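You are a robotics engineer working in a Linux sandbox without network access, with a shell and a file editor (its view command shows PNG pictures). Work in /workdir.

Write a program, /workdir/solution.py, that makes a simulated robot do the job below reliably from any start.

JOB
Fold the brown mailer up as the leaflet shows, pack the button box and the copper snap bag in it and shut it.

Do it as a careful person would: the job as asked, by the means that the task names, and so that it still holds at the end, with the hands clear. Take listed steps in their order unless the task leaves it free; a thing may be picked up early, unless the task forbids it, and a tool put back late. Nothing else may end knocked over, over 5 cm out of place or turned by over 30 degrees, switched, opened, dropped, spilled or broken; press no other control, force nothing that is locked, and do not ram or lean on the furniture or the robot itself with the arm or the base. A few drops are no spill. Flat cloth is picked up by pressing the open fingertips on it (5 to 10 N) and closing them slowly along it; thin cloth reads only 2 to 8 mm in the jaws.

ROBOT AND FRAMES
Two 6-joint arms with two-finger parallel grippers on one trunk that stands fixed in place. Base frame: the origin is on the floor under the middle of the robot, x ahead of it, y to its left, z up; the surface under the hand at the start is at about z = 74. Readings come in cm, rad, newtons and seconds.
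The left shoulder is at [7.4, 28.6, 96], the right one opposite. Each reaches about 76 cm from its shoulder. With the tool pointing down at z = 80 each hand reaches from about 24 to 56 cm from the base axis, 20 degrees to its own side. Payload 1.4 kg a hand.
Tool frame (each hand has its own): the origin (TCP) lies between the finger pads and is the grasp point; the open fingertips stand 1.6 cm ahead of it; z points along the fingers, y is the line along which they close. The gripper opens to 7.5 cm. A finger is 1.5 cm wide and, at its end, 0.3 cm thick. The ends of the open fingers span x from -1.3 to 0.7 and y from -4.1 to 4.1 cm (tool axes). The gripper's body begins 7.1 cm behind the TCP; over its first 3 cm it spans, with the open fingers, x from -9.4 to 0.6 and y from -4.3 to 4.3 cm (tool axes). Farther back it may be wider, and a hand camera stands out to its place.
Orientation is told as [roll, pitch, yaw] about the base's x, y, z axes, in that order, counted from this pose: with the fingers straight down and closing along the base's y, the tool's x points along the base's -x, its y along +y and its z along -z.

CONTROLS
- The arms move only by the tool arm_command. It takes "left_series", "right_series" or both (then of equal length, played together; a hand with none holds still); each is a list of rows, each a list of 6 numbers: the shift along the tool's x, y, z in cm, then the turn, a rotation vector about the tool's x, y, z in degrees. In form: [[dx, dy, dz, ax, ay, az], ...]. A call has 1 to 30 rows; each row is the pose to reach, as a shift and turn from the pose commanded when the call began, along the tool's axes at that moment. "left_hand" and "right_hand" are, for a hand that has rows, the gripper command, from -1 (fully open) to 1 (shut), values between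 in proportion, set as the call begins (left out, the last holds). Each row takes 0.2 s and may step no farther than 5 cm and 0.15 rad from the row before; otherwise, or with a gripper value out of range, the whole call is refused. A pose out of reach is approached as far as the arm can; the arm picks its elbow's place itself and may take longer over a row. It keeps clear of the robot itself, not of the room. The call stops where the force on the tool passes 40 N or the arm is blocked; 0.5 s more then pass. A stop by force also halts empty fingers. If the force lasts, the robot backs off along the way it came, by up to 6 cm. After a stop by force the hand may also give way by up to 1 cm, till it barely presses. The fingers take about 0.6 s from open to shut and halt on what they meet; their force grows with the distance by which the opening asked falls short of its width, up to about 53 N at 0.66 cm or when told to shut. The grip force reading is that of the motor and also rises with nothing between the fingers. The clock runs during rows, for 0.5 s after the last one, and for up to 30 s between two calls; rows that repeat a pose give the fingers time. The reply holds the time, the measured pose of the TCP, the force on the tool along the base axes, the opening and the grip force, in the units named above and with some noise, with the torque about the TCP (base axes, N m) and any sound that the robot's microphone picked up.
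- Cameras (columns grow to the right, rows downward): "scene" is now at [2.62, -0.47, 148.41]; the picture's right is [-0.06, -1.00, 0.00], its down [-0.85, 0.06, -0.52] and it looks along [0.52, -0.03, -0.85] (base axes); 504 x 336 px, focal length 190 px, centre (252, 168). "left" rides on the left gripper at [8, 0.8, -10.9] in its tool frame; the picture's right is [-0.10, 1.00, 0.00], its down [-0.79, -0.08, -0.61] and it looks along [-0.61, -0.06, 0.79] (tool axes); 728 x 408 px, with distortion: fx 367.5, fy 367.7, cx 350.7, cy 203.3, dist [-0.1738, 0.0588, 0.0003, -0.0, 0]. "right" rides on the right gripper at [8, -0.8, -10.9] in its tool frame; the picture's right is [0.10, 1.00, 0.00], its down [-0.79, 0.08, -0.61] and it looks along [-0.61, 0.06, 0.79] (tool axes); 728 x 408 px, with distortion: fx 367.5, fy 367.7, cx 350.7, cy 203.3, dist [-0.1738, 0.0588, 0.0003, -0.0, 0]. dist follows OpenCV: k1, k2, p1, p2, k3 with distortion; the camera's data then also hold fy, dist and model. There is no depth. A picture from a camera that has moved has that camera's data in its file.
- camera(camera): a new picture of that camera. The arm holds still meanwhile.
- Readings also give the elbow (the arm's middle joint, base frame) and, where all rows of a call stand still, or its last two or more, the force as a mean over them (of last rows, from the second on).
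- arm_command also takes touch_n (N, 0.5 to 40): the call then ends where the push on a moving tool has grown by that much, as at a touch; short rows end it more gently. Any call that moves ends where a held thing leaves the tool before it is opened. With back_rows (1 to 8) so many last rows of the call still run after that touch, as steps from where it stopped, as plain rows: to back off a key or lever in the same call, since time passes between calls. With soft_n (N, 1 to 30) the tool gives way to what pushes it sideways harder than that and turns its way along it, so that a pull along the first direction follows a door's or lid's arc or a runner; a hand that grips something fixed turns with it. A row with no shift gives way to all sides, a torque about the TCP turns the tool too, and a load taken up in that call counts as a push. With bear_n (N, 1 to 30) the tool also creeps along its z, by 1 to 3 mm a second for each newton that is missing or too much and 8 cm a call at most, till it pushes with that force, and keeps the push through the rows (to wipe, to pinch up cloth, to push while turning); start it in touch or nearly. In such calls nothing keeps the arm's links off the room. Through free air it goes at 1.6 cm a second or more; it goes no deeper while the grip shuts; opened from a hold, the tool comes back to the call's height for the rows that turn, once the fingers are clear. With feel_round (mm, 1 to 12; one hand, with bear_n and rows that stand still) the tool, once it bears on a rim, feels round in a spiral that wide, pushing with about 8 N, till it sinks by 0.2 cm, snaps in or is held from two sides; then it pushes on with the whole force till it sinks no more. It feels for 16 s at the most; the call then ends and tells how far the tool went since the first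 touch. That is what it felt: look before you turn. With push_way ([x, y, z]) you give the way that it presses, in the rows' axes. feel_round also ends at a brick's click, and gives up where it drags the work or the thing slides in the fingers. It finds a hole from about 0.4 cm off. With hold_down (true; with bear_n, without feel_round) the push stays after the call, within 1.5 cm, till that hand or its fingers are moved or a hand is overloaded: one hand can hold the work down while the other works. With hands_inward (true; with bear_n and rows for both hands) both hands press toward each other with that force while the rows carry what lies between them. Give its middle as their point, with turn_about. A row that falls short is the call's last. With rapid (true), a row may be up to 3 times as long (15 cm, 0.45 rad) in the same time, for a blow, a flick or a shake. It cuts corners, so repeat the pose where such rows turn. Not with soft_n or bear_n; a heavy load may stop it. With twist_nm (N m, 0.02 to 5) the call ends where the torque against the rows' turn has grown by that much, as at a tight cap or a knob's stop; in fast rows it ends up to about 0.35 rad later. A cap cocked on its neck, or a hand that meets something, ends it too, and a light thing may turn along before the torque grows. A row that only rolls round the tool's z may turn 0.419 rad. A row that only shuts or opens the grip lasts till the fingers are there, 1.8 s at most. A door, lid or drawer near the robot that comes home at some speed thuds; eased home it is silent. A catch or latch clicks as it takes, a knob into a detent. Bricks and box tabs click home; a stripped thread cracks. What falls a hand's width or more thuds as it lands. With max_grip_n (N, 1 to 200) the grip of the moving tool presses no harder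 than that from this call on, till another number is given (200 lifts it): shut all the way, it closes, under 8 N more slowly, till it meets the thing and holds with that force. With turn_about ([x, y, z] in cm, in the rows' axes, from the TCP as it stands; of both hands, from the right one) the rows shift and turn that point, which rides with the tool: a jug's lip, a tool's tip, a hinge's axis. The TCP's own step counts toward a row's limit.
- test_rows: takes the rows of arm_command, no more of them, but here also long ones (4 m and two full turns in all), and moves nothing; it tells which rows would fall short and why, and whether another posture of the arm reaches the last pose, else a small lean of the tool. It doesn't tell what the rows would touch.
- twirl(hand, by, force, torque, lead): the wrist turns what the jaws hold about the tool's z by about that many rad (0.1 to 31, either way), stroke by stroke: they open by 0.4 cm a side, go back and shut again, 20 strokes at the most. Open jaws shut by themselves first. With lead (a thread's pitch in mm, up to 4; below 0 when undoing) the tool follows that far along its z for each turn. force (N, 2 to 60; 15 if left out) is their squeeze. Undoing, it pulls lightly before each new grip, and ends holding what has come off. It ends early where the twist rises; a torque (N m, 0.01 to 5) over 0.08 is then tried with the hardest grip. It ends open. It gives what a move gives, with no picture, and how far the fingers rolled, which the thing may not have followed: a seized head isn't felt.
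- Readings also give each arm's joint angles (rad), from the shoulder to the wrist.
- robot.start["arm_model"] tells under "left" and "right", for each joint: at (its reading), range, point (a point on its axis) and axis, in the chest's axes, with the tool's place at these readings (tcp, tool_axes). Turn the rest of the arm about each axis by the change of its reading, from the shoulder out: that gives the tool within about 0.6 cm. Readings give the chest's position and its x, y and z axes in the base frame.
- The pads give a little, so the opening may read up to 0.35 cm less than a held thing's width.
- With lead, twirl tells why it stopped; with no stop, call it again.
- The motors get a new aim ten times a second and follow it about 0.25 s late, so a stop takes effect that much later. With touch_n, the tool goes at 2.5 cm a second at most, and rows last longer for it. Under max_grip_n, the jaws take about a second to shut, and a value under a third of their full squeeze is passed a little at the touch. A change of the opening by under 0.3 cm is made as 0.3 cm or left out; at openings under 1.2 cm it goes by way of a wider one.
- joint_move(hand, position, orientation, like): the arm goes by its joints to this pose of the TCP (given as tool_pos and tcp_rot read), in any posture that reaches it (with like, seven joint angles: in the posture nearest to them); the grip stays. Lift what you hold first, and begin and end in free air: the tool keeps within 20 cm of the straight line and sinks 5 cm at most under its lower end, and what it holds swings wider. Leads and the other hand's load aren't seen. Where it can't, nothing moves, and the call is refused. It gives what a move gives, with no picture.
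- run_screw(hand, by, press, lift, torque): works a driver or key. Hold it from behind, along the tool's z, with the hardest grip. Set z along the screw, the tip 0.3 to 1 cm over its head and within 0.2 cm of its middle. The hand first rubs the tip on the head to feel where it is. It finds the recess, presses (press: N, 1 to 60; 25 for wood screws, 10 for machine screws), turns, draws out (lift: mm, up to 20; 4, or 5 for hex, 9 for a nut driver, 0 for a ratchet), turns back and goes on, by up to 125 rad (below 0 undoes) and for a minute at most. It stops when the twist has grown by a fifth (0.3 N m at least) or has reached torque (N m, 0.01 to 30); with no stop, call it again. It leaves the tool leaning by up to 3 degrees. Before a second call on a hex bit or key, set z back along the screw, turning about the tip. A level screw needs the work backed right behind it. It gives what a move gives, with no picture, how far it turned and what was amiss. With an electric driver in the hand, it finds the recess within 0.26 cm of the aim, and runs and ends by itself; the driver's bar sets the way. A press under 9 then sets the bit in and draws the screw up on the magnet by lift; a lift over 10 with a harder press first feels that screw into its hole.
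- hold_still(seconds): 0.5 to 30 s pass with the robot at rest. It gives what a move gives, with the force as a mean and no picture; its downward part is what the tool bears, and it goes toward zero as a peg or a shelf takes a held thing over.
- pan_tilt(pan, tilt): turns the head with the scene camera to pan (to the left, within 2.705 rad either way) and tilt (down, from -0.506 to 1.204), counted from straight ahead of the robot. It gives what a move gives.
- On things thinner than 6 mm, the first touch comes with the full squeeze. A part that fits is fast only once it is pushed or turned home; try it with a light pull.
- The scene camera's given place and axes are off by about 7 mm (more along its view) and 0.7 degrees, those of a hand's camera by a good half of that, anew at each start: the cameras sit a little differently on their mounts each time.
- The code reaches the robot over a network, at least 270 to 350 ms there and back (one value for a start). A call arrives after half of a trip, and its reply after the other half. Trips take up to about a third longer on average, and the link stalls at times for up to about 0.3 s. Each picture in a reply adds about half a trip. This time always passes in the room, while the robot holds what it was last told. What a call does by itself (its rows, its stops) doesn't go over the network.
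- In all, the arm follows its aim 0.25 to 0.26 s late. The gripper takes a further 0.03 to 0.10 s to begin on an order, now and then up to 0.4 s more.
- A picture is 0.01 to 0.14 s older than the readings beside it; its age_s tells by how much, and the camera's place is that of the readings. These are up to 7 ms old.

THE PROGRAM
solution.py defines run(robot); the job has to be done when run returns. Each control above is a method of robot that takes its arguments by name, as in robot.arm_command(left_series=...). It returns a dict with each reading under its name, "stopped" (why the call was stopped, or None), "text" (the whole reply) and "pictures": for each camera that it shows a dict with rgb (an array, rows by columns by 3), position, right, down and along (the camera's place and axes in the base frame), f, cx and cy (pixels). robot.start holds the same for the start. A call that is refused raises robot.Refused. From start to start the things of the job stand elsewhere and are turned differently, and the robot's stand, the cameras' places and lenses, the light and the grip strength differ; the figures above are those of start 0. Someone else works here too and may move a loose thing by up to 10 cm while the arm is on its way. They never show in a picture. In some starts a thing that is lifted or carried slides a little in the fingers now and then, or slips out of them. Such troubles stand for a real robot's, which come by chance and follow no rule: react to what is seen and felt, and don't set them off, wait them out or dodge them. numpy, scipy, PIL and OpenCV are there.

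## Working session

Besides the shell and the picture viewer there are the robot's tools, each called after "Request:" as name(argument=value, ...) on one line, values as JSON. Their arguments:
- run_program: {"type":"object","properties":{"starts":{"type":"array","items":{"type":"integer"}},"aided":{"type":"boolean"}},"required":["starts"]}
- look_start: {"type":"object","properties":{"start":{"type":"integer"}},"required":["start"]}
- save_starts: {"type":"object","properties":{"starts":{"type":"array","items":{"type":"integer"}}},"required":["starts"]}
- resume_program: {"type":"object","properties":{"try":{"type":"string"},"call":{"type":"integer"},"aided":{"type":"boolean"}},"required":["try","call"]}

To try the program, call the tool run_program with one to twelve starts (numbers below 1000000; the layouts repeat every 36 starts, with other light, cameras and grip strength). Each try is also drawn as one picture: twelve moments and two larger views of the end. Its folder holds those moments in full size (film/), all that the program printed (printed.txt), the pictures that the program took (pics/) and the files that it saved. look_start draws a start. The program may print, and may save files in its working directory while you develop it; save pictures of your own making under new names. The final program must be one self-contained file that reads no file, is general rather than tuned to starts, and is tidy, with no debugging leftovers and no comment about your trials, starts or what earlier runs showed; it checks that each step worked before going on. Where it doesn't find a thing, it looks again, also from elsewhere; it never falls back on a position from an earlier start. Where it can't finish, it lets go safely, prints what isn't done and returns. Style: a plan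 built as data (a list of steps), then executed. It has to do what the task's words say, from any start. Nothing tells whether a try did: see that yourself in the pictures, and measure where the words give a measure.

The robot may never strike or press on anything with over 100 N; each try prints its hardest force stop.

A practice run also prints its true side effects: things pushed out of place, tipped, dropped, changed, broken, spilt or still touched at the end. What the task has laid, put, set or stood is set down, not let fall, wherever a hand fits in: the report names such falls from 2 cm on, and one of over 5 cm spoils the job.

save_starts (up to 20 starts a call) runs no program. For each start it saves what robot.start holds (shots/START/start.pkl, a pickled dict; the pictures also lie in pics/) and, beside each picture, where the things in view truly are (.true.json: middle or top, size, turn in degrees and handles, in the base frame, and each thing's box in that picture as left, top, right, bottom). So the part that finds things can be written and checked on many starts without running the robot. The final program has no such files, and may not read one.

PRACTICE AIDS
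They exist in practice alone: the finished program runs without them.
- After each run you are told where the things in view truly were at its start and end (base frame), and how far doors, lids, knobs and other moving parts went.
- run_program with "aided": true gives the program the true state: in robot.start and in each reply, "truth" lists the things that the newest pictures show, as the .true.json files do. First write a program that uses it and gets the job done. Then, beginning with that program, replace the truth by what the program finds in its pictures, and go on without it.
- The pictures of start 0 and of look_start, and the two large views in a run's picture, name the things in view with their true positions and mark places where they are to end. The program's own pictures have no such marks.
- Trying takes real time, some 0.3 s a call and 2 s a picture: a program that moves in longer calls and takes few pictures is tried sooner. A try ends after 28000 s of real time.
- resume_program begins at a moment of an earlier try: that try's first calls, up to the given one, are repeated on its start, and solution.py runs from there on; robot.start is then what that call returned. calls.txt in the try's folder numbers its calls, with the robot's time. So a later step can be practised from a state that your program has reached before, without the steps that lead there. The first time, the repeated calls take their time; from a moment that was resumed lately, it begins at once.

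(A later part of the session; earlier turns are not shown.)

View /workdir/v/b.png

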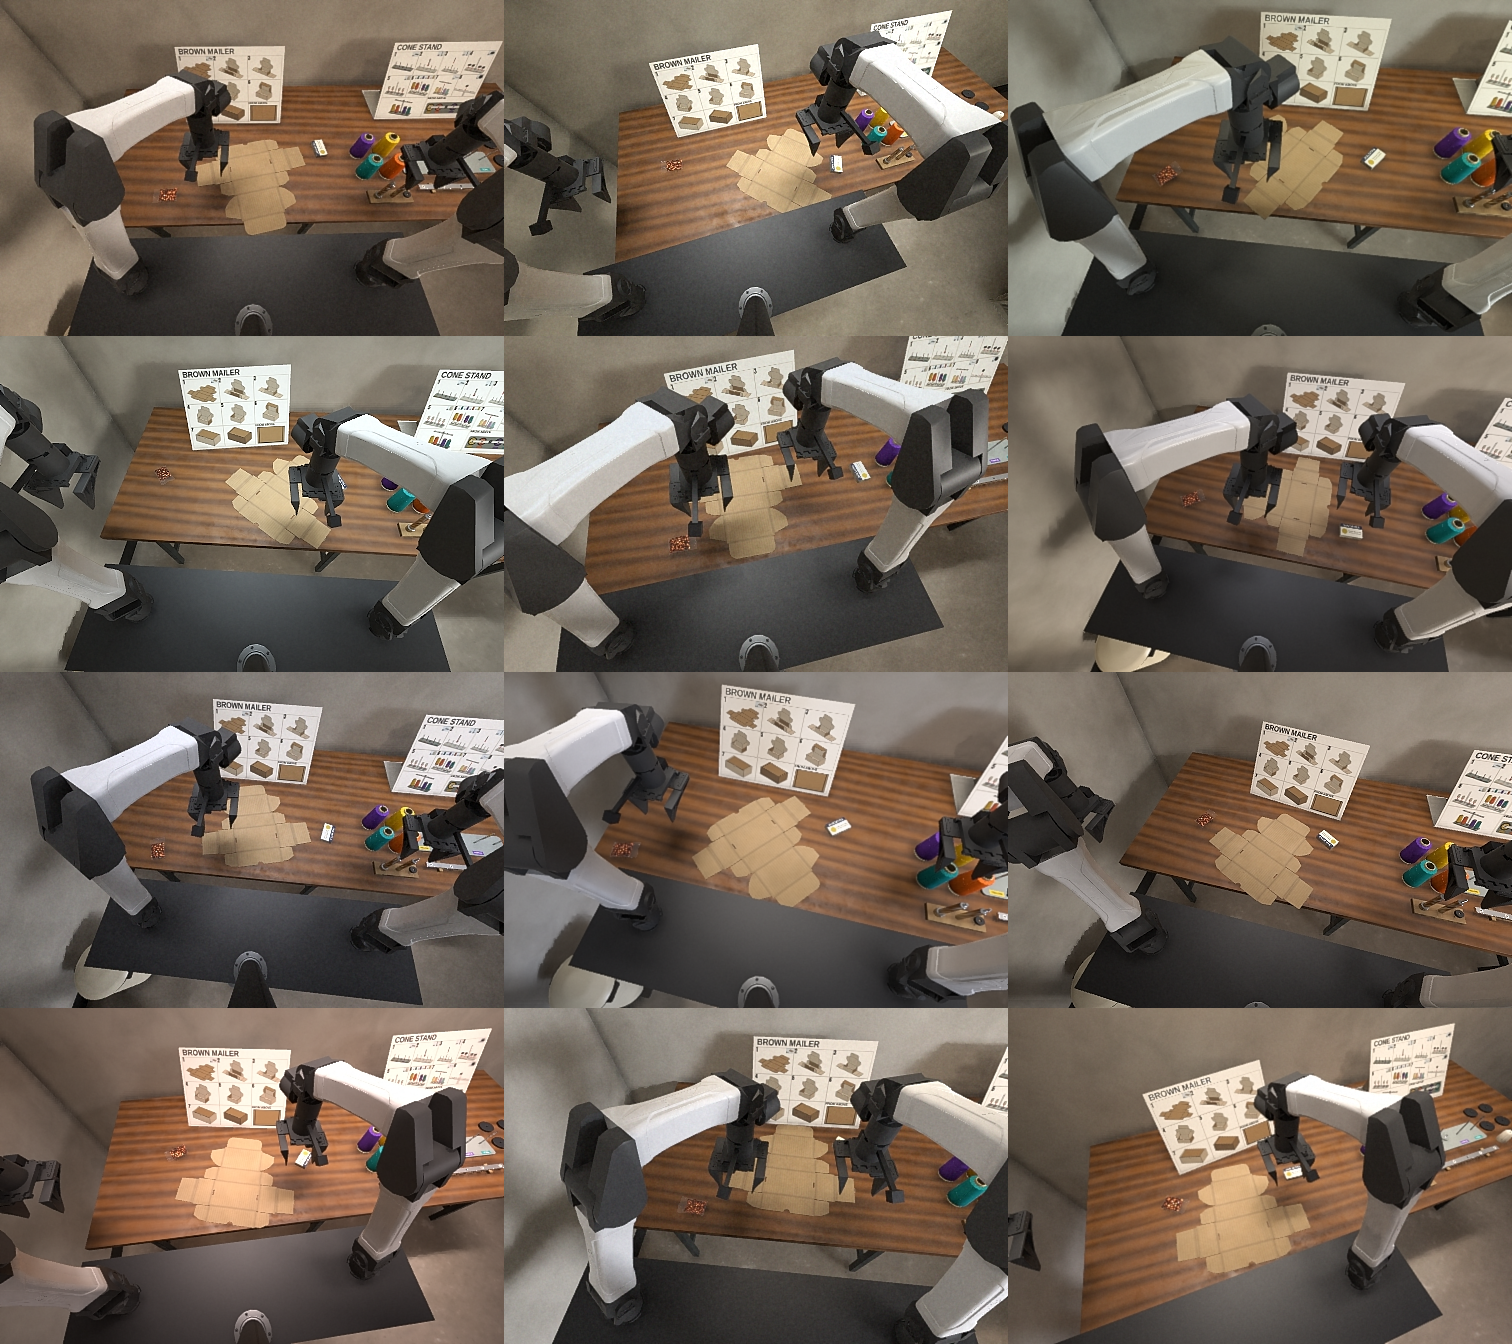

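```bash
cd /workdir; cat > lay.py <<'E'
import json,pickle,numpy as np
names=set()
for s in range(36):
    T={}
    for c in ['scene','left','right']:
        for t in json.load(open(f'shots/{s}/pics/000_{c}.true.json'))['things']: T[t['name']]=t
    names|=set(T)
    d=pickle.load(open(f'shots/{s}/start.pkl','rb'))
    m=T.get('brown mailer',{}); b=T.get('button box',{}); g=T.get('copper snap bag',{})
    print(s,m.get('centre'),m.get('yaw'),'| box',b.get('centre'),b.get('yaw'),'| bag',g.get('centre'),g.get('yaw'), round(d['pictures']['scene']['f']),d['left_tool_pos'],d['right_tool_pos'],d['head pan, tilt'])
print(names)
E
python3 lay.py; python3 -c "
import json
T={}
for s in [1,2,6]:
  T={}
  for c in ['scene','left','right']:
    for t in json.load(open(f'shots/{s}/pics/000_{c}.true.json'))['things']: T[t['name']]=t
  print(s)
  import numpy as np
  m=T['brown mailer']; c=np.array(m['centre']); a=np.radians(m['yaw']); R=np.array([[np.cos(a),np.sin(a),0],[-np.sin(a),np.cos(a),0],[0,0,1]])
  for n,t in sorted(T.items()):
    if 'pivot' in t: print(n, (R@(np.array(t['centre'])-c)).round(1), 'piv',(R@(np.array(t['pivot'])-c)).round(2),'ax',(R@np.array(t['axis'])).round(1),[(R@(np.array(h)-c)).round(1) for h in t.get('handles',[])],t['now'],t['shut_open'])
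"
```

```text
0 [50.9, -8.9, 74.1] 96.0 | box [39.8, -39.4, 74.9] 35.0 | bag [42.7, 19.9, 74.9] -64.0 190 [26.87, 4.18, 99.37] [34.62, -28.21, 95.29] [-0.065, 1.025]
1 [39.9, 0.4, 74.1] 77.0 | box [32.1, -25.0, 74.9] -86.0 | bag [34.3, 36.3, 74.9] -102.0 220 [25.31, 47.66, 101.8] [31.38, -10.95, 97.8] [-0.143, 1.171]
2 [30.3, 5.5, 74.1] -63.0 | box [35.6, -25.3, 74.9] 154.0 | bag [39.4, 39.0, 74.9] 168.0 223 [28.61, 17.14, 99.56] [31.98, -9.1, 95.27] [0.091, 1.035]
3 [30.9, 4.5, 74.1] -61.0 | box [43.1, -25.6, 74.9] 154.0 | bag [36.8, 31.6, 74.9] 73.0 207 [36.08, 16.04, 95.26] [31.41, -11.1, 95.28] [-0.031, 1.145]
4 [39.3, 11.1, 74.1] -168.0 | box [30.1, -25.0, 74.9] 180.0 | bag [29.2, 34.1, 74.9] 160.0 212 [30.16, 25.3, 101.14] [26.85, -4.02, 95.36] [0.283, 1.136]
5 [34.9, -5.5, 74.1] -85.0 | box [51.0, -26.6, 74.9] -111.0 | bag [45.7, 20.9, 74.9] -175.0 256 [26.88, 5.53, 100.72] [30.24, -55.1, 95.25] [0.173, 0.96]
6 [43.7, -6.8, 74.1] 68.0 | box [52.0, -38.4, 74.9] 90.0 | bag [46.3, 32.4, 74.9] 136.0 228 [31.54, 11.3, 95.31] [29.19, -16.02, 99.78] [-0.089, 1.023]
7 [39.3, 2.5, 74.1] -97.0 | box [40.6, -31.0, 74.9] -57.0 | bag [45.5, 36.6, 74.9] 73.0 209 [30.63, 12.73, 100.31] [26.56, -6.86, 97.34] [0.094, 1.07]
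8 [46.7, 6.2, 74.1] 44.0 | box [44.5, -30.8, 74.9] 141.0 | bag [50.5, 33.3, 74.9] -143.0 208 [24.78, 48.21, 100.71] [32.09, -8.36, 95.39] [0.033, 1.038]
9 [39.7, -0.1, 74.1] -117.0 | box [52.3, -25.9, 74.9] 83.0 | bag [37.3, 23.6, 74.9] 139.0 242 [30.99, 12.11, 95.26] [32.39, -52.51, 95.22] [-0.016, 1.065]
10 [42.9, -7.3, 74.1] -62.0 | box [48.2, -36.0, 74.9] 29.0 | bag [39.8, 25.1, 74.9] 80.0 236 [26.57, 6.0, 100.43] [31.24, -23.98, 101.06] [-0.19, 1.079]
11 [40.2, 5.0, 74.1] 47.0 | box [48.9, -28.8, 74.9] 173.0 | bag [31.7, 34.3, 74.9] 115.0 249 [30.14, 14.28, 98.13] [26.11, -7.56, 99.97] [0.187, 1.04]
12 [46.1, -0.3, 74.1] 101.0 | box [53.2, -28.8, 74.9] 8.0 | bag [34.0, 31.4, 74.9] 3.0 213 [31.63, 10.92, 95.39] [26.5, -46.59, 95.18] [-0.019, 1.059]
13 [32.1, -20.0, 74.1] -135.0 | box [31.6, -45.7, 74.9] -24.0 | bag [50.5, 19.8, 74.9] -4.0 199 [31.36, 35.83, 95.13] [26.33, -29.27, 102.26] [-0.286, 1.084]
14 [46.1, -5.0, 74.1] -36.0 | box [50.7, -30.1, 74.9] -41.0 | bag [38.3, 37.2, 74.9] -134.0 256 [26.28, 8.1, 101.79] [32.13, -53.32, 95.42] [0.106, 1.054]
15 [44.5, -4.6, 74.1] -127.0 | box [55.4, -28.9, 74.9] -160.0 | bag [55.5, 40.5, 74.9] 127.0 226 [26.28, 45.95, 101.55] [30.85, -12.65, 95.33] [0.056, 1.04]
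16 [47.3, -5.1, 74.1] 88.0 | box [42.5, -48.0, 74.9] 4.0 | bag [29.1, 17.0, 74.9] 180.0 242 [26.74, 5.23, 99.06] [33.58, -20.59, 95.3] [-0.218, 1.114]
17 [46.8, -6.1, 74.1] -4.0 | box [37.2, -24.9, 74.9] -89.0 | bag [39.3, 34.9, 74.9] -146.0 221 [26.22, 7.44, 99.06] [34.33, -19.1, 95.31] [0.197, 1.058]
18 [39.7, 2.0, 74.1] -77.0 | box [44.3, -26.6, 74.9] 164.0 | bag [31.0, 39.5, 74.9] -73.0 209 [30.62, 13.25, 98.57] [27.91, -44.53, 94.98] [0.101, 1.119]
19 [40.4, 11.5, 74.1] 138.0 | box [49.1, -15.8, 74.9] -52.0 | bag [24.9, 51.3, 74.9] -169.0 245 [29.6, 33.97, 95.16] [30.48, -38.44, 94.94] [0.236, 1.108]
20 [39.9, 10.8, 74.1] -115.0 | box [56.3, -13.6, 74.9] 53.0 | bag [55.4, 37.3, 74.9] -118.0 221 [26.74, 58.41, 95.26] [29.58, -41.03, 98.87] [0.237, 0.99]
21 [36.0, 1.3, 74.1] -105.0 | box [47.9, -27.6, 74.9] 140.0 | bag [57.6, 23.5, 74.9] 25.0 217 [26.55, 46.32, 98.28] [34.77, -18.48, 95.22] [-0.134, 1.066]
22 [48.0, -5.4, 74.1] -93.0 | box [65.2, -25.1, 74.9] 59.0 | bag [35.9, 25.4, 74.9] -5.0 250 [32.57, 8.14, 95.27] [34.33, -19.36, 95.21] [0.093, 1.005]
23 [31.2, -7.1, 74.1] -95.0 | box [46.3, -31.8, 74.9] -93.0 | bag [48.2, 12.5, 74.9] 145.0 237 [29.33, 41.7, 97.66] [32.99, -21.64, 95.25] [-0.339, 0.976]
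24 [45.8, -5.1, 74.1] -87.0 | box [59.3, -34.9, 74.9] 127.0 | bag [69.8, 17.9, 74.9] -75.0 206 [27.97, 43.51, 98.47] [29.84, -55.7, 95.27] [-0.284, 0.909]
25 [39.8, -0.8, 74.1] 59.0 | box [40.3, -33.0, 74.9] 125.0 | bag [62.2, 18.8, 74.9] 62.0 238 [27.3, 44.55, 99.46] [30.98, -54.52, 95.39] [-0.098, 1.054]
26 [45.5, -2.4, 74.1] 14.0 | box [41.9, -46.4, 74.9] 153.0 | bag [44.7, 31.2, 74.9] 83.0 234 [32.41, 8.26, 95.41] [29.81, -15.05, 100.3] [-0.154, 1.056]
27 [43.6, 0.2, 74.1] 132.0 | box [60.3, -28.8, 74.9] 49.0 | bag [45.3, 28.3, 74.9] -166.0 253 [26.3, 46.59, 95.17] [26.37, -46.31, 100.24] [0.031, 1.035]
28 [44.7, -17.5, 74.1] -40.0 | box [46.7, -45.9, 74.9] -160.0 | bag [49.4, 28.1, 74.9] 15.0 215 [30.04, 39.58, 98.06] [25.06, -59.37, 95.4] [0.014, 1.201]
29 [42.9, -0.9, 74.1] -78.0 | box [54.0, -27.6, 74.9] -147.0 | bag [47.1, 27.2, 74.9] -24.0 200 [33.07, 51.83, 95.2] [25.96, -46.34, 99.36] [-0.312, 1.0]
30 [47.1, 2.7, 74.1] -118.0 | box [41.0, -28.9, 74.9] 133.0 | bag [54.2, 32.1, 74.9] -154.0 205 [31.05, 11.95, 97.73] [27.21, -45.51, 95.22] [0.066, 1.201]
31 [46.1, 10.5, 74.1] 17.0 | box [44.4, -37.6, 74.9] -140.0 | bag [41.7, 44.8, 74.9] 41.0 230 [31.25, 24.05, 101.06] [28.54, -42.52, 97.26] [0.017, 1.058]
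32 [44.7, 4.7, 74.1] -149.0 | box [45.6, -29.9, 74.9] 25.0 | bag [53.2, 33.9, 74.9] 96.0 210 [30.93, 54.42, 95.45] [31.26, -11.39, 99.4] [0.29, 0.89]
33 [31.8, 10.5, 74.1] -69.0 | box [43.2, -35.2, 74.9] 154.0 | bag [48.6, 35.2, 74.9] -108.0 256 [23.3, 49.56, 97.79] [28.77, -42.62, 98.53] [0.012, 1.189]
34 [52.7, -17.3, 74.1] 65.0 | box [40.1, -41.5, 74.9] 25.0 | bag [64.6, 25.2, 74.9] 138.0 215 [29.78, 40.95, 95.19] [21.79, -50.94, 97.28] [-0.045, 1.009]
35 [41.7, -5.8, 74.1] -109.0 | box [49.7, -40.7, 74.9] 39.0 | bag [40.2, 25.7, 74.9] 53.0 194 [28.63, 42.98, 99.74] [23.72, -49.62, 100.22] [-0.206, 1.093]
{'orange thread cone', 'brown mailer back wall', 'black thumb nut', 'brown mailer left lid wing', 'purple thread cone', 'brown mailer right inner wall', 'brown mailer front wall', 'brown mailer inside', 'peg block', 'brown mailer', 'brown mailer left inner wall', 'brown mailer left outer wall', 'teal thread cone', 'knurled mast rod', 'brown mailer right outer wall', 'brown mailer right wall top', 'brown mailer left wall top', 'brown mailer left front ear', 'plain mast rod', 'bar rest', 'brown mailer right back ear', 'brown mailer right front ear', 'yellow thread cone', 'button box', 'brown mailer right lid wing', 'brown mailer left back ear', 'copper snap bag', 'brown mailer lid', 'brown mailer tuck flap'}
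1
brown mailer back wall [-0.   8.2  0. ] piv [0.02 5.24 0.  ] ax [1. 0. 0.] [] -0.0 [90.0, 0.0]
brown mailer front wall [ 0.  -8.1  0. ] piv [ 0.05 -5.12  0.  ] ax [-1. -0.  0.] [] 0.0 [90.0, 0.0]
brown mailer left back ear [-10.8   8.    0. ] piv [-8.49  8.3   0.  ] ax [-0.  1.  0.] [array([-12.4,   7.6,   0. ])] 0.0 [90.0, 0.0]
brown mailer left front ear [-10.7  -8.1   0. ] piv [-8.45 -8.31  0.  ] ax [-0.  1.  0.] [array([-12.4,  -7.7,   0. ])] -0.0 [90.0, 0.0]
brown mailer left inner wall [-18.6  -0.1   0. ] piv [-1.56e+01 -1.00e-02  0.00e+00] ax [-0.  1.  0.] [array([-20.8,  -0.1,   0. ])] -0.0 [90.0, 0.0]
brown mailer left lid wing [-10.   16.3   0. ] piv [-7.81 16.05  0.  ] ax [-0.  1.  0.] [array([-12.2,  17.2,   0. ])] 0.0 [90.0, 0.0]
brown mailer left outer wall [-11.9  -0.1   0. ] piv [-8.83  0.01  0.  ] ax [-0.  1.  0.] [] -0.0 [90.0, 0.0]
brown mailer left wall top [-15.3  -0.    0. ] piv [-14.87  -0.05   0.  ] ax [-0.  1.  0.] [] -0.0 [90.0, 0.0]
brown mailer lid [-0.1 16.3  0. ] piv [-0.04 11.28  0.  ] ax [1. 0. 0.] [] -0.0 [90.0, 0.0]
brown mailer right back ear [10.7  8.1  0. ] piv [8.45 8.31 0.  ] ax [ 0. -1.  0.] [array([12.4,  7.8,  0. ])] 0.0 [90.0, 0.0]
brown mailer right lid wing [ 9.9 16.3  0. ] piv [ 7.67 16.14  0.  ] ax [ 0. -1.  0.] [array([12. , 17.3,  0. ])] 0.0 [90.0, 0.0]
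brown mailer tuck flap [-0.1 24.   0. ] piv [-0.08 21.23  0.  ] ax [1. 0. 0.] [array([-0.1, 25.8,  0. ])] -0.0 [90.0, 0.0]
2
brown mailer back wall [0.1 8.3 0. ] piv [-0.05  5.19  0.  ] ax [ 1. -0.  0.] [] -0.0 [90.0, 0.0]
brown mailer front wall [-0.1 -8.1  0. ] piv [-0.04 -5.14  0.  ] ax [-1.  0.  0.] [] 0.0 [90.0, 0.0]
brown mailer left back ear [-10.8   8.2   0. ] piv [-8.43  8.34  0.  ] ax [0. 1. 0.] [array([-12.4,   7.8,   0. ])] 0.0 [90.0, 0.0]
brown mailer left front ear [-10.8  -8.    0. ] piv [-8.56 -8.21  0.  ] ax [0. 1. 0.] [array([-12.5,  -7.6,   0. ])] -0.0 [90.0, 0.0]
brown mailer left inner wall [-18.6   0.1   0. ] piv [-15.65   0.12   0.  ] ax [0. 1. 0.] [array([-20.8,   0.2,   0. ])] -0.0 [90.0, 0.0]
brown mailer left outer wall [-11.9   0.1   0. ] piv [-8.85  0.02  0.  ] ax [0. 1. 0.] [] -0.0 [90.0, 0.0]
brown mailer left wall top [-15.3   0.1   0. ] piv [-14.98   0.11   0.  ] ax [0. 1. 0.] [] -0.0 [90.0, 0.0]
brown mailer right back ear [10.7  8.   0. ] piv [8.47 8.25 0.  ] ax [-0. -1.  0.] [array([12.4,  7.7,  0. ])] 0.0 [90.0, 0.0]
brown mailer right front ear [10.7 -8.1  0. ] piv [ 8.43 -8.34  0.  ] ax [-0. -1.  0.] [array([12.3, -7.7,  0. ])] -0.0 [90.0, 0.0]
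brown mailer right inner wall [18.6 -0.1  0. ] piv [15.56 -0.07  0.  ] ax [-0. -1.  0.] [array([20.8, -0.1,  0. ])] -0.0 [90.0, 0.0]
brown mailer right outer wall [11.9 -0.   0. ] piv [8.77 0.02 0.  ] ax [-0. -1.  0.] [] -0.0 [90.0, 0.0]
brown mailer right wall top [15.3 -0.   0. ] piv [14.89 -0.07  0.  ] ax [-0. -1.  0.] [] -0.0 [90.0, 0.0]
6
brown mailer back wall [-0.1  8.3  0. ] piv [-0.04  5.16  0.  ] ax [1. 0. 0.] [] -0.0 [90.0, 0.0]
brown mailer left back ear [-10.8   8.    0. ] piv [-8.53  8.31  0.  ] ax [-0.  1.  0.] [array([-12.5,   7.7,   0. ])] 0.0 [90.0, 0.0]
brown mailer left inner wall [-18.6  -0.1   0. ] piv [-15.62  -0.05   0.  ] ax [-0.  1.  0.] [array([-20.9,  -0.1,   0. ])] -0.0 [90.0, 0.0]
brown mailer left lid wing [-10.   16.2   0. ] piv [-7.78 16.05  0.  ] ax [-0.  1.  0.] [array([-12.2,  17.2,   0. ])] 0.0 [90.0, 0.0]
brown mailer left outer wall [-11.9  -0.1   0. ] piv [-8.84 -0.01  0.  ] ax [-0.  1.  0.] [] -0.0 [90.0, 0.0]
brown mailer left wall top [-15.3  -0.    0. ] piv [-14.95  -0.11   0.  ] ax [-0.  1.  0.] [] -0.0 [90.0, 0.0]
brown mailer lid [-0.1 16.2  0. ] piv [-0.13 11.27  0.  ] ax [1. 0. 0.] [] -0.0 [90.0, 0.0]
brown mailer right back ear [10.7  8.1  0. ] piv [8.38 8.35 0.  ] ax [ 0. -1.  0.] [array([12.4,  7.8,  0. ])] 0.0 [90.0, 0.0]
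brown mailer right lid wing [ 9.8 16.4  0. ] piv [ 7.61 16.13  0.  ] ax [ 0. -1.  0.] [array([12. , 17.3,  0. ])] 0.0 [90.0, 0.0]
brown mailer right outer wall [11.9  0.1  0. ] piv [8.8 0.1 0. ] ax [ 0. -1.  0.] [] -0.0 [90.0, 0.0]
brown mailer right wall top [15.3  0.1  0. ] piv [14.95  0.11  0.  ] ax [ 0. -1.  0.] [] -0.0 [90.0, 0.0]
brown mailer tuck flap [-0.2 23.9  0. ] piv [-0.15 21.19  0.  ] ax [1. 0. 0.] [array([-0.2, 25.8,  0. ])] -0.0 [90.0, 0.0]
```

```bash
cd /workdir; cat > solution.py <<'E'
import numpy as np
from scipy.spatial.transform import Rotation as Rot
R0=np.diag([-1.,1,-1])
def rpy(r,p,y): return Rot.from_euler('xyz',[r,p,y],degrees=True).as_matrix()@R0
def run(robot):
    s=robot.start
    cmd={h:(np.array(s[h+'_tool_pos']),Rot.from_euler('xyz',s[h+'_tcp_rot']).as_matrix()@R0) for h in('left','right')}
    def go(h,p,R,g=None):
        p0,Ra=cmd[h]; p=np.array(p,float)
        d=Ra.T@(p-p0); rv=Rot.from_matrix(Ra.T@R).as_rotvec()
        n=int(max(np.linalg.norm(d)/3,np.linalg.norm(rv)/.12))+1
        rows=[list(d*k/n)+list(np.degrees(rv)*k/n) for k in range(1,n+1)]
        kw={h+'_series':rows}
        if g is not None: kw[h+'_hand']=g
        r=robot.arm_command(**kw); cmd[h]=(p,R)
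        print(r['text']); print(r.keys(), r['pictures'].keys())
        return r
    go('right',[30,-35,100],rpy(0,0,0))
    go('left',[45,5,100],rpy(0,-40,0))
    robot.camera(camera='left')
    go('left',[55,0,98],rpy(0,-30,0))
    robot.camera(camera='left')
    go('left',[58,0,88],rpy(0,-35,0))
    robot.camera(camera='left')
    go('left',[45,3,100],rpy(0,0,0))
    go('left',[40,3,100],rpy(0,35,0))
    robot.camera(camera='left')
    go('left',[30,25,90],rpy(0,0,0),1)
    robot.camera(camera='scene')
    go('right',[30,3,90],rpy(50,0,90))
    robot.camera(camera='right')
E
```

```text
(no output)
```

Request:
run_program(starts=[21], aided=true)

```text
start 21: the program ran to its end; ended at 21 s after 14 calls; force stops 0; side effects: none; picture: runs/003_start21/film.png
truly, at the start (base frame, cm): brown mailer middle [36.0, 1.3, 74.1], turned -105.0 degrees; button box middle [47.9, -27.6, 74.9], turned 140.0 degrees; brown mailer inside top [36.4, 1.2, 74.3], turned -105.0 degrees; copper snap bag middle [57.6, 23.5, 74.9], turned 25.0 degrees; brown mailer right inner wall middle [31.2, -16.7, 74.1], turned to -0.0 degrees (shut 90.0, open 0.0); brown mailer right wall top middle [32.1, -13.5, 74.1], turned to -0.0 degrees (shut 90.0, open 0.0); brown mailer right outer wall middle [32.9, -10.2, 74.1], turned to -0.0 degrees (shut 90.0, open 0.0); brown mailer right back ear middle [41.0, -11.2, 74.1], turned to 0.0 degrees (shut 90.0, open 0.0); brown mailer right front ear middle [25.4, -7.0, 74.1], turned to -0.0 degrees (shut 90.0, open 0.0); brown mailer right lid wing middle [49.1, -12.5, 74.1], turned to 0.0 degrees (shut 90.0, open 0.0); brown mailer back wall middle [43.9, -0.8, 74.1], turned to -0.0 degrees (shut 90.0, open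 0.0); brown mailer front wall middle [28.1, 3.4, 74.1], turned to 0.0 degrees (shut 90.0, open 0.0); brown mailer lid middle [51.7, -2.9, 74.1], turned to -0.0 degrees (shut 90.0, open 0.0); brown mailer tuck flap middle [59.1, -4.8, 74.1], turned to -0.0 degrees (shut 90.0, open 0.0); brown mailer left back ear middle [46.5, 9.6, 74.1], turned to 0.0 degrees (shut 90.0, open 0.0); brown mailer left outer wall middle [39.0, 12.8, 74.1], turned to -0.0 degrees (shut 90.0, open 0.0)
truly, at the end (base frame, cm): brown mailer middle [36.0, 1.3, 74.1], turned -105.0 degrees; button box middle [47.9, -27.6, 74.9], turned 140.0 degrees; brown mailer inside top [36.4, 1.2, 74.3], turned -105.0 degrees; copper snap bag middle [57.6, 23.5, 74.9], turned 25.0 degrees; brown mailer left inner wall middle [40.8, 19.3, 74.1], turned to -0.0 degrees (shut 90.0, open 0.0); brown mailer left wall top middle [39.9, 16.1, 74.1], turned to -0.0 degrees (shut 90.0, open 0.0); brown mailer left outer wall middle [39.0, 12.8, 74.1], turned to -0.0 degrees (shut 90.0, open 0.0); brown mailer left back ear middle [46.5, 9.6, 74.1], turned to 0.0 degrees (shut 90.0, open 0.0); brown mailer left lid wing middle [54.2, 6.7, 74.1], turned to 0.0 degrees (shut 90.0, open 0.0); brown mailer right inner wall middle [31.2, -16.7, 74.1], turned to -0.0 degrees (shut 90.0, open 0.0); brown mailer right wall top middle [32.1, -13.5, 74.1], turned to -0.0 degrees (shut 90.0, open 0.0); brown mailer left front ear middle [31.0, 13.8, 74.1], turned to -0.0 degrees (shut 90.0, open 0.0); brown mailer right outer wall middle [32.9, -10.2, 74.1], turned to -0.0 degrees (shut 90.0, open 0.0); brown mailer right front ear middle [25.4, -7.0, 74.1], turned to -0.0 degrees (shut 90.0, open 0.0); brown mailer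 right back ear middle [41.0, -11.2, 74.1], turned to 0.0 degrees (shut 90.0, open 0.0); brown mailer back wall middle [43.9, -0.8, 74.1], turned to -0.0 degrees (shut 90.0, open 0.0)
truly, parts that move: brown mailer right inner wall turns from 90 (shut) to 0 (open) degrees: -0 at the start, -0 to -0 on the way, -0 at the end; brown mailer right wall top turns from 90 (shut) to 0 (open) degrees: -0 at the start, -0 to -0 on the way, -0 at the end; brown mailer right outer wall turns from 90 (shut) to 0 (open) degrees: -0 at the start, -0 to -0 on the way, -0 at the end; brown mailer right back ear turns from 90 (shut) to 0 (open) degrees: 0 at the start, 0 to 0 on the way, 0 at the end; brown mailer right front ear turns from 90 (shut) to 0 (open) degrees: -0 at the start, -0 to -0 on the way, -0 at the end; brown mailer right lid wing turns from 90 (shut) to 0 (open) degrees: 0 at the start, 0 to 0 on the way, 0 at the end; brown mailer back wall turns from 90 (shut) to 0 (open) degrees: -0 at the start, -0 to -0 on the way, -0 at the end; brown mailer front wall turns from 90 (shut) to 0 (open) degrees: 0 at the start, 0 to 0 on the way, 0 at the end
6, 0.099]
left_elbow: [17.59, 28.2, 120.51]
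right_tool_pos: [30.09, -34.95, 99.6]
right_tcp_rot: [0.002, 0.014, -0.003]
right_wrist_force: [0.7, 0.6, -2.1]
right_wrist_torque: [0.0, 0.01, -0.05]
right_finger_gap: 7.49
right_grasp_force: 0.0
right_joint angles: [-0.173, 0.079, 0.0, 1.684, 1.395, 1.571, -0.169]
right_elbow: [10.0, -30.68, 122.31]
left joints allow a turn about the tool's z of: [2.094, -1.92]
chest position: [0.01, 0.02, 95.99]
chest axes: [[1.0, 0.0, 0.0], [0.0, 1.0, 0.0], [0.0, 0.0, 1.0]]
head pan, tilt: [-0.134, 1.066]
dict_keys(['stopped', 'text', 't', 'left_tool_pos', 'left_tcp_rot', 'left_wrist_force', 'left_wrist_torque', 'left_finger_gap', 'left_grasp_force', 'left_joint angles', 'left_elbow', 'right_tool_pos', 'right_tcp_rot', 'right_wrist_force', 'right_wrist_torque', 'right_finger_gap', 'right_grasp_force', 'right_joint angles', 'right_elbow', "left joints allow a turn about the tool's z of", 'chest position', 'chest axes', 'head pan, tilt', 'truth', 'pictures']) dict_keys([])
t: 20.3
left_tool_pos: [47.89, 25.12, 81.35]
left_tcp_rot: [0.0, -0.86, 0.0]
left_wrist_force: [-3.5, -1.0, 0.7]
left_wrist_torque: [-0.03, 0.08, 0.05]
left_finger_gap: 0.0
left_grasp_force: 40.9
left_joint angles: [0.152, 0.379, 0.0, 2.358, -0.449, 1.686, 0.099]
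left_elbow: [17.59, 28.2, 120.51]
right_tool_pos: [29.93, -15.78, 94.91]
right_tcp_rot: [0.431, 0.178, 0.792]
right_wrist_force: [-5.7, -3.0, -1.6]
right_wrist_torque: [-0.02, -0.08, 0.04]
right_finger_gap: 7.49
right_grasp_force: 0.1
right_joint angles: [0.401, 0.478, 0.0, 1.471, 1.525, 1.241, -0.407]
right_elbow: [19.0, -24.5, 119.4]
right hand out of reach, approached as far as the arm can: row 8 (row 8: joint 4 at its end (1 is at the shoulder); short by 0.9 cm and 0.035 rad)
right joints allow a turn about the tool's z of: [2.618, -1.571]
chest position: [0.01, 0.02, 95.99]
chest axes: [[1.0, 0.0, 0.0], [0.0, 1.0, 0.0], [0.0, 0.0, 1.0]]
head pan, tilt: [-0.134, 1.066]
dict_keys(['stopped', 'text', 't', 'left_tool_pos', 'left_tcp_rot', 'left_wrist_force', 'left_wrist_torque', 'left_finger_gap', 'left_grasp_force', 'left_joint angles', 'left_elbow', 'right_tool_pos', 'right_tcp_rot', 'right_wrist_force', 'right_wrist_torque', 'right_finger_gap', 'right_grasp_force', 'right_joint angles', 'right_elbow', 'right hand out of reach, approached as far as the arm can', "right joints allow a turn about the tool's z of", 'chest position', 'chest axes', 'head pan, tilt', 'truth', 'pictures']) dict_keys([])
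```

```bash
cd /workdir; ls -R runs/003_start21; cat runs/003_start21/calls.txt | cut -c1-300; grep -E "reach|^t:|tool_pos|tcp_rot|stop" runs/003_start21/printed.txt
```

```text
runs/003_start21:
calls.txt
film
film.png
pics
printed.txt
solution.py

runs/003_start21/film:
00_0s.png
01_0s.png
02_6s.png
03_6s.png
04_6s.png
05_13s.png
06_13s.png
07_18s.png
08_18s.png
09_18s.png
10_21s.png
11_21s.png

runs/003_start21/pics:
000_left.json
000_left.png
000_right.json
000_right.png
000_scene.json
000_scene.png
004_left.json
004_left.png
006_left.json
006_left.png
008_left.json
008_left.png
012_left.json
012_left.png
014_scene.json
014_scene.png
016_right.json
016_right.png
1 1.9 s arm_command
2 6.1 s arm_command
3 6.4 s camera
4 8.3 s arm_command
5 8.7 s camera
6 10.5 s arm_command
7 11.0 s camera
8 13.0 s arm_command
9 14.1 s arm_command
10 14.4 s camera
11 17.3 s arm_command
12 17.7 s camera
13 20.3 s arm_command
14 20.7 s camera
t: 1.9
left_tool_pos: [26.55, 46.32, 98.28]
left_tcp_rot: [0.012, -0.002, 0.005]
right_tool_pos: [30.04, -34.89, 99.5]
right_tcp_rot: [0.003, 0.017, -0.002]
dict_keys(['stopped', 'text', 't', 'left_tool_pos', 'left_tcp_rot', 'left_wrist_force', 'left_wrist_torque', 'left_finger_gap', 'left_grasp_force', 'left_joint angles', 'left_elbow', 'right_tool_pos', 'right_tcp_rot', 'right_wrist_force', 'right_wrist_torque', 'right_finger_gap', 'right_grasp_force', 'right_joint angles', 'right_elbow', "right joints allow a turn about the tool's z of", 'chest position', 'chest axes', 'head pan, tilt', 'truth', 'pictures']) dict_keys([])
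t: 6.1
left_tool_pos: [44.7, 5.38, 99.87]
left_tcp_rot: [0.01, -0.686, -0.009]
right_tool_pos: [30.06, -34.93, 99.52]
right_tcp_rot: [0.003, 0.015, -0.002]
dict_keys(['stopped', 'text', 't', 'left_tool_pos', 'left_tcp_rot', 'left_wrist_force', 'left_wrist_torque', 'left_finger_gap', 'left_grasp_force', 'left_joint angles', 'left_elbow', 'right_tool_pos', 'right_tcp_rot', 'right_wrist_force', 'right_wrist_torque', 'right_finger_gap', 'right_grasp_force', 'right_joint angles', 'right_elbow', "left joints allow a turn about the tool's z of", 'chest position', 'chest axes', 'head pan, tilt', 'truth', 'pictures']) dict_keys([])
t: 8.3
left_tool_pos: [52.3, 1.37, 98.06]
left_tcp_rot: [0.014, -0.555, -0.003]
left hand out of reach, approached as far as the arm can: row 4 (row 4: the arm can't take that pose from this posture; short by 2.7 cm and 0.035 rad)
right_tool_pos: [30.07, -34.93, 99.54]
right_tcp_rot: [0.003, 0.015, -0.002]
dict_keys(['stopped', 'text', 't', 'left_tool_pos', 'left_tcp_rot', 'left_wrist_force', 'left_wrist_torque', 'left_finger_gap', 'left_grasp_force', 'left_joint angles', 'left_elbow', 'left hand out of reach, approached as far as the arm can', 'right_tool_pos', 'right_tcp_rot', 'right_wrist_force', 'right_wrist_torque', 'right_finger_gap', 'right_grasp_force', 'right_joint angles', 'right_elbow', "left joints allow a turn about the tool's z of", 'chest position', 'chest axes', 'head pan, tilt', 'truth', 'pictures']) dict_keys([])
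t: 10.5
left_tool_pos: [56.15, 0.68, 89.78]
left_tcp_rot: [-0.031, -0.675, 0.017]
right_tool_pos: [30.07, -34.93, 99.55]
right_tcp_rot: [0.002, 0.015, -0.002]
dict_keys(['stopped', 'text', 't', 'left_tool_pos', 'left_tcp_rot', 'left_wrist_force', 'left_wrist_torque', 'left_finger_gap', 'left_grasp_force', 'left_joint angles', 'left_elbow', 'right_tool_pos', 'right_tcp_rot', 'right_wrist_force', 'right_wrist_torque', 'right_finger_gap', 'right_grasp_force', 'right_joint angles', 'right_elbow', "left joints allow a turn about the tool's z of", 'chest position', 'chest axes', 'head pan, tilt', 'truth', 'pictures']) dict_keys([])
t: 13.0
left_tool_pos: [47.3, 3.27, 95.24]
left_tcp_rot: [0.014, -0.257, -0.011]
left hand out of reach, approached as far as the arm can: row 4 (row 4: joint 4 at its end (1 is at the shoulder); short by 0.6 cm and 0.017 rad)
right_tool_pos: [30.08, -34.94, 99.57]
right_tcp_rot: [0.002, 0.015, -0.002]
dict_keys(['stopped', 'text', 't', 'left_tool_pos', 'left_tcp_rot', 'left_wrist_force', 'left_wrist_torque', 'left_finger_gap', 'left_grasp_force', 'left_joint angles', 'left_elbow', 'left hand out of reach, approached as far as the arm can', 'right_tool_pos', 'right_tcp_rot', 'right_wrist_force', 'right_wrist_torque', 'right_finger_gap', 'right_grasp_force', 'right_joint angles', 'right_elbow', "left joints allow a turn about the tool's z of", 'chest position', 'chest axes', 'head pan, tilt', 'truth', 'pictures']) dict_keys([])
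t: 14.1
left_tool_pos: [47.53, 3.0, 95.91]
left_tcp_rot: [-0.007, -0.274, -0.006]
left hand out of reach, approached as far as the arm can: row 1 (row 1: joint 4 at its end (1 is at the shoulder); short by 0.7 cm and 0.087 rad)
right_tool_pos: [30.08, -34.95, 99.58]
right_tcp_rot: [0.002, 0.015, -0.003]
dict_keys(['stopped', 'text', 't', 'left_tool_pos', 'left_tcp_rot', 'left_wrist_force', 'left_wrist_torque', 'left_finger_gap', 'left_grasp_force', 'left_joint angles', 'left_elbow', 'left hand out of reach, approached as far as the arm can', 'right_tool_pos', 'right_tcp_rot', 'right_wrist_force', 'right_wrist_torque', 'right_finger_gap', 'right_grasp_force', 'right_joint angles', 'right_elbow', "left joints allow a turn about the tool's z of", 'chest position', 'chest axes', 'head pan, tilt', 'truth', 'pictures']) dict_keys([])
t: 17.3
left_tool_pos: [48.19, 25.02, 81.6]
left_tcp_rot: [-0.002, -0.868, 0.002]
right_tool_pos: [30.09, -34.95, 99.6]
right_tcp_rot: [0.002, 0.014, -0.003]
dict_keys(['stopped', 'text', 't', 'left_tool_pos', 'left_tcp_rot', 'left_wrist_force', 'left_wrist_torque', 'left_finger_gap', 'left_grasp_force', 'left_joint angles', 'left_elbow', 'right_tool_pos', 'right_tcp_rot', 'right_wrist_force', 'right_wrist_torque', 'right_finger_gap', 'right_grasp_force', 'right_joint angles', 'right_elbow', "left joints allow a turn about the tool's z of", 'chest position', 'chest axes', 'head pan, tilt', 'truth', 'pictures']) dict_keys([])
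t: 20.3
left_tool_pos: [47.89, 25.12, 81.35]
left_tcp_rot: [0.0, -0.86, 0.0]
right_tool_pos: [29.93, -15.78, 94.91]
right_tcp_rot: [0.431, 0.178, 0.792]
right hand out of reach, approached as far as the arm can: row 8 (row 8: joint 4 at its end (1 is at the shoulder); short by 0.9 cm and 0.035 rad)
dict_keys(['stopped', 'text', 't', 'left_tool_pos', 'left_tcp_rot', 'left_wrist_force', 'left_wrist_torque', 'left_finger_gap', 'left_grasp_force', 'left_joint angles', 'left_elbow', 'right_tool_pos', 'right_tcp_rot', 'right_wrist_force', 'right_wrist_torque', 'right_finger_gap', 'right_grasp_force', 'right_joint angles', 'right_elbow', 'right hand out of reach, approached as far as the arm can', "right joints allow a turn about the tool's z of", 'chest position', 'chest axes', 'head pan, tilt', 'truth', 'pictures']) dict_keys([])
```

View /workdir/runs/003_start21/film.png

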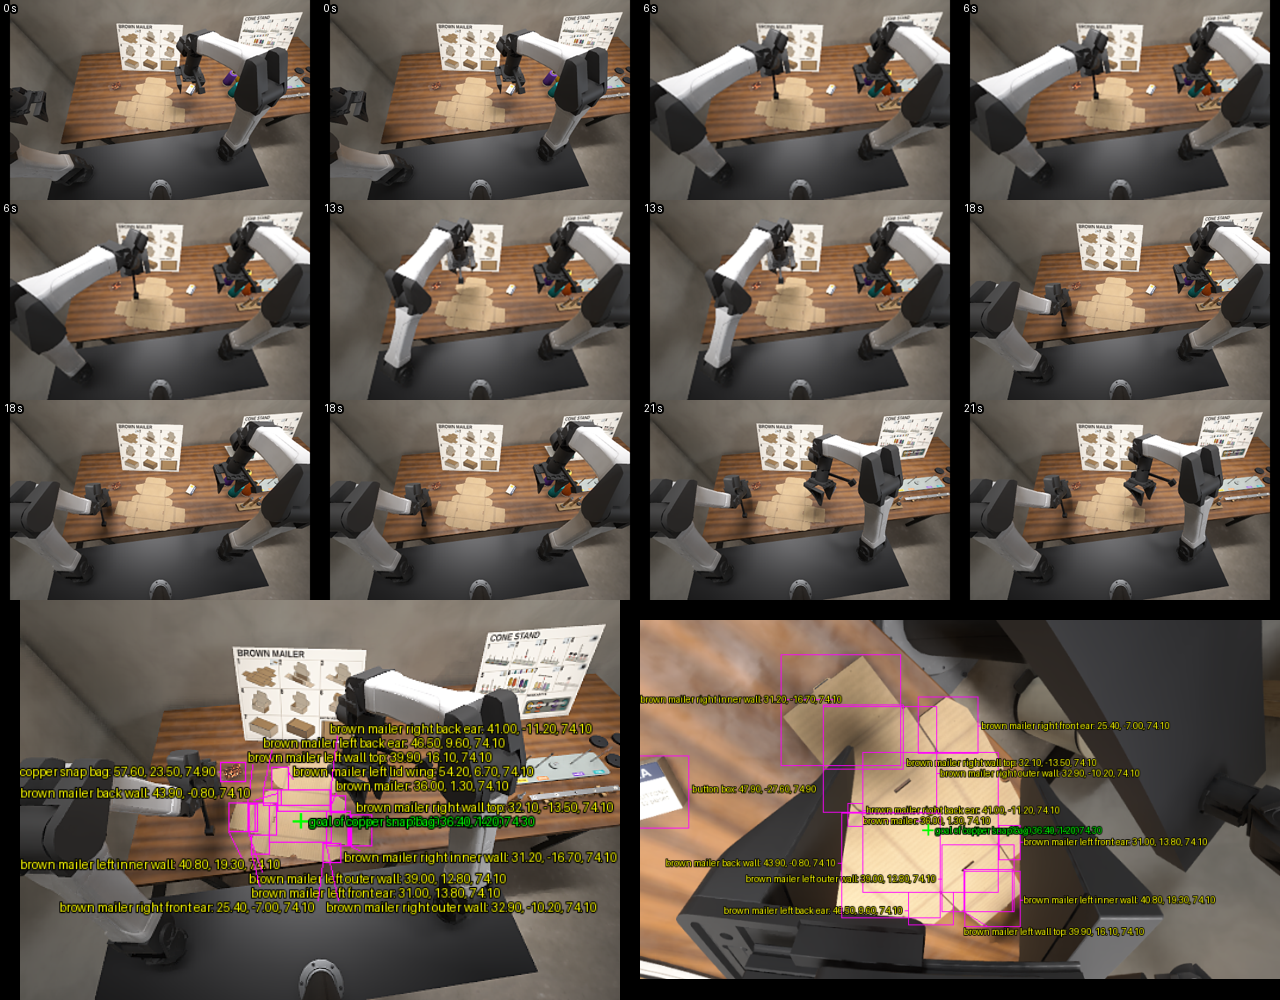

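```bash
cd /workdir; python3 -c "
from PIL import Image
W=Image.new('RGB',(728*2,408*2))
for i,n in enumerate(['004_left','006_left','008_left','016_right']):
    W.paste(Image.open(f'runs/003_start21/pics/{n}.png').rotate(180),((i%2)*728,(i//2)*408))
W.save('v/b.png')
"
```

```text
(no output)
```

View /workdir/v/b.png

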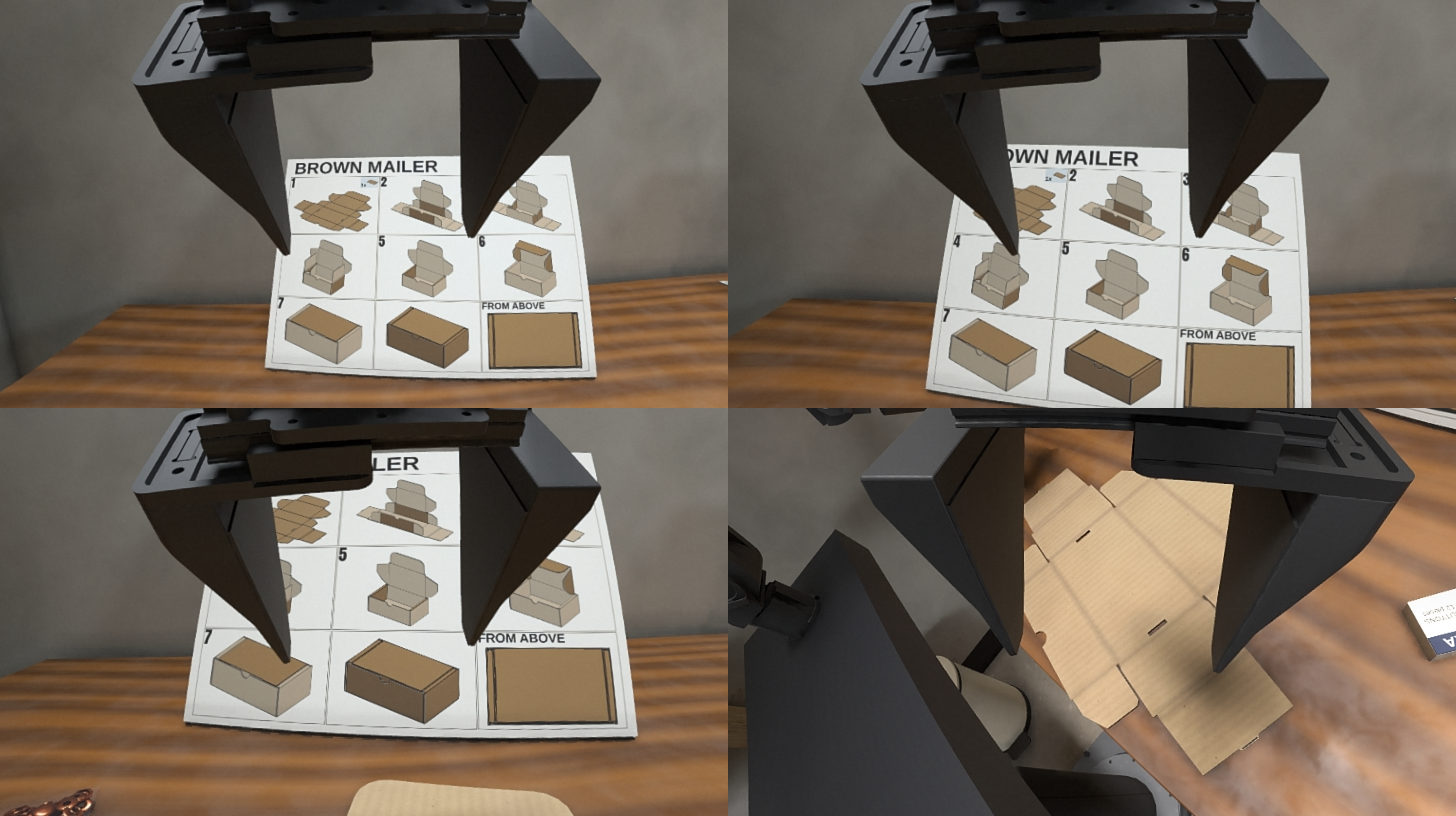

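```bash
cd /workdir; python3 -c "
from PIL import Image
a=Image.open(f'runs/003_start21/pics/006_left.png').rotate(180).crop((190,140,590,408)).resize((1600,1072),Image.LANCZOS).save('v/a.png')
a=Image.open(f'runs/003_start21/pics/008_left.png').rotate(180).crop((180,40,640,340)).resize((1610,1050),Image.LANCZOS).save('v/b.png')
"
```

```text
(no output)
```

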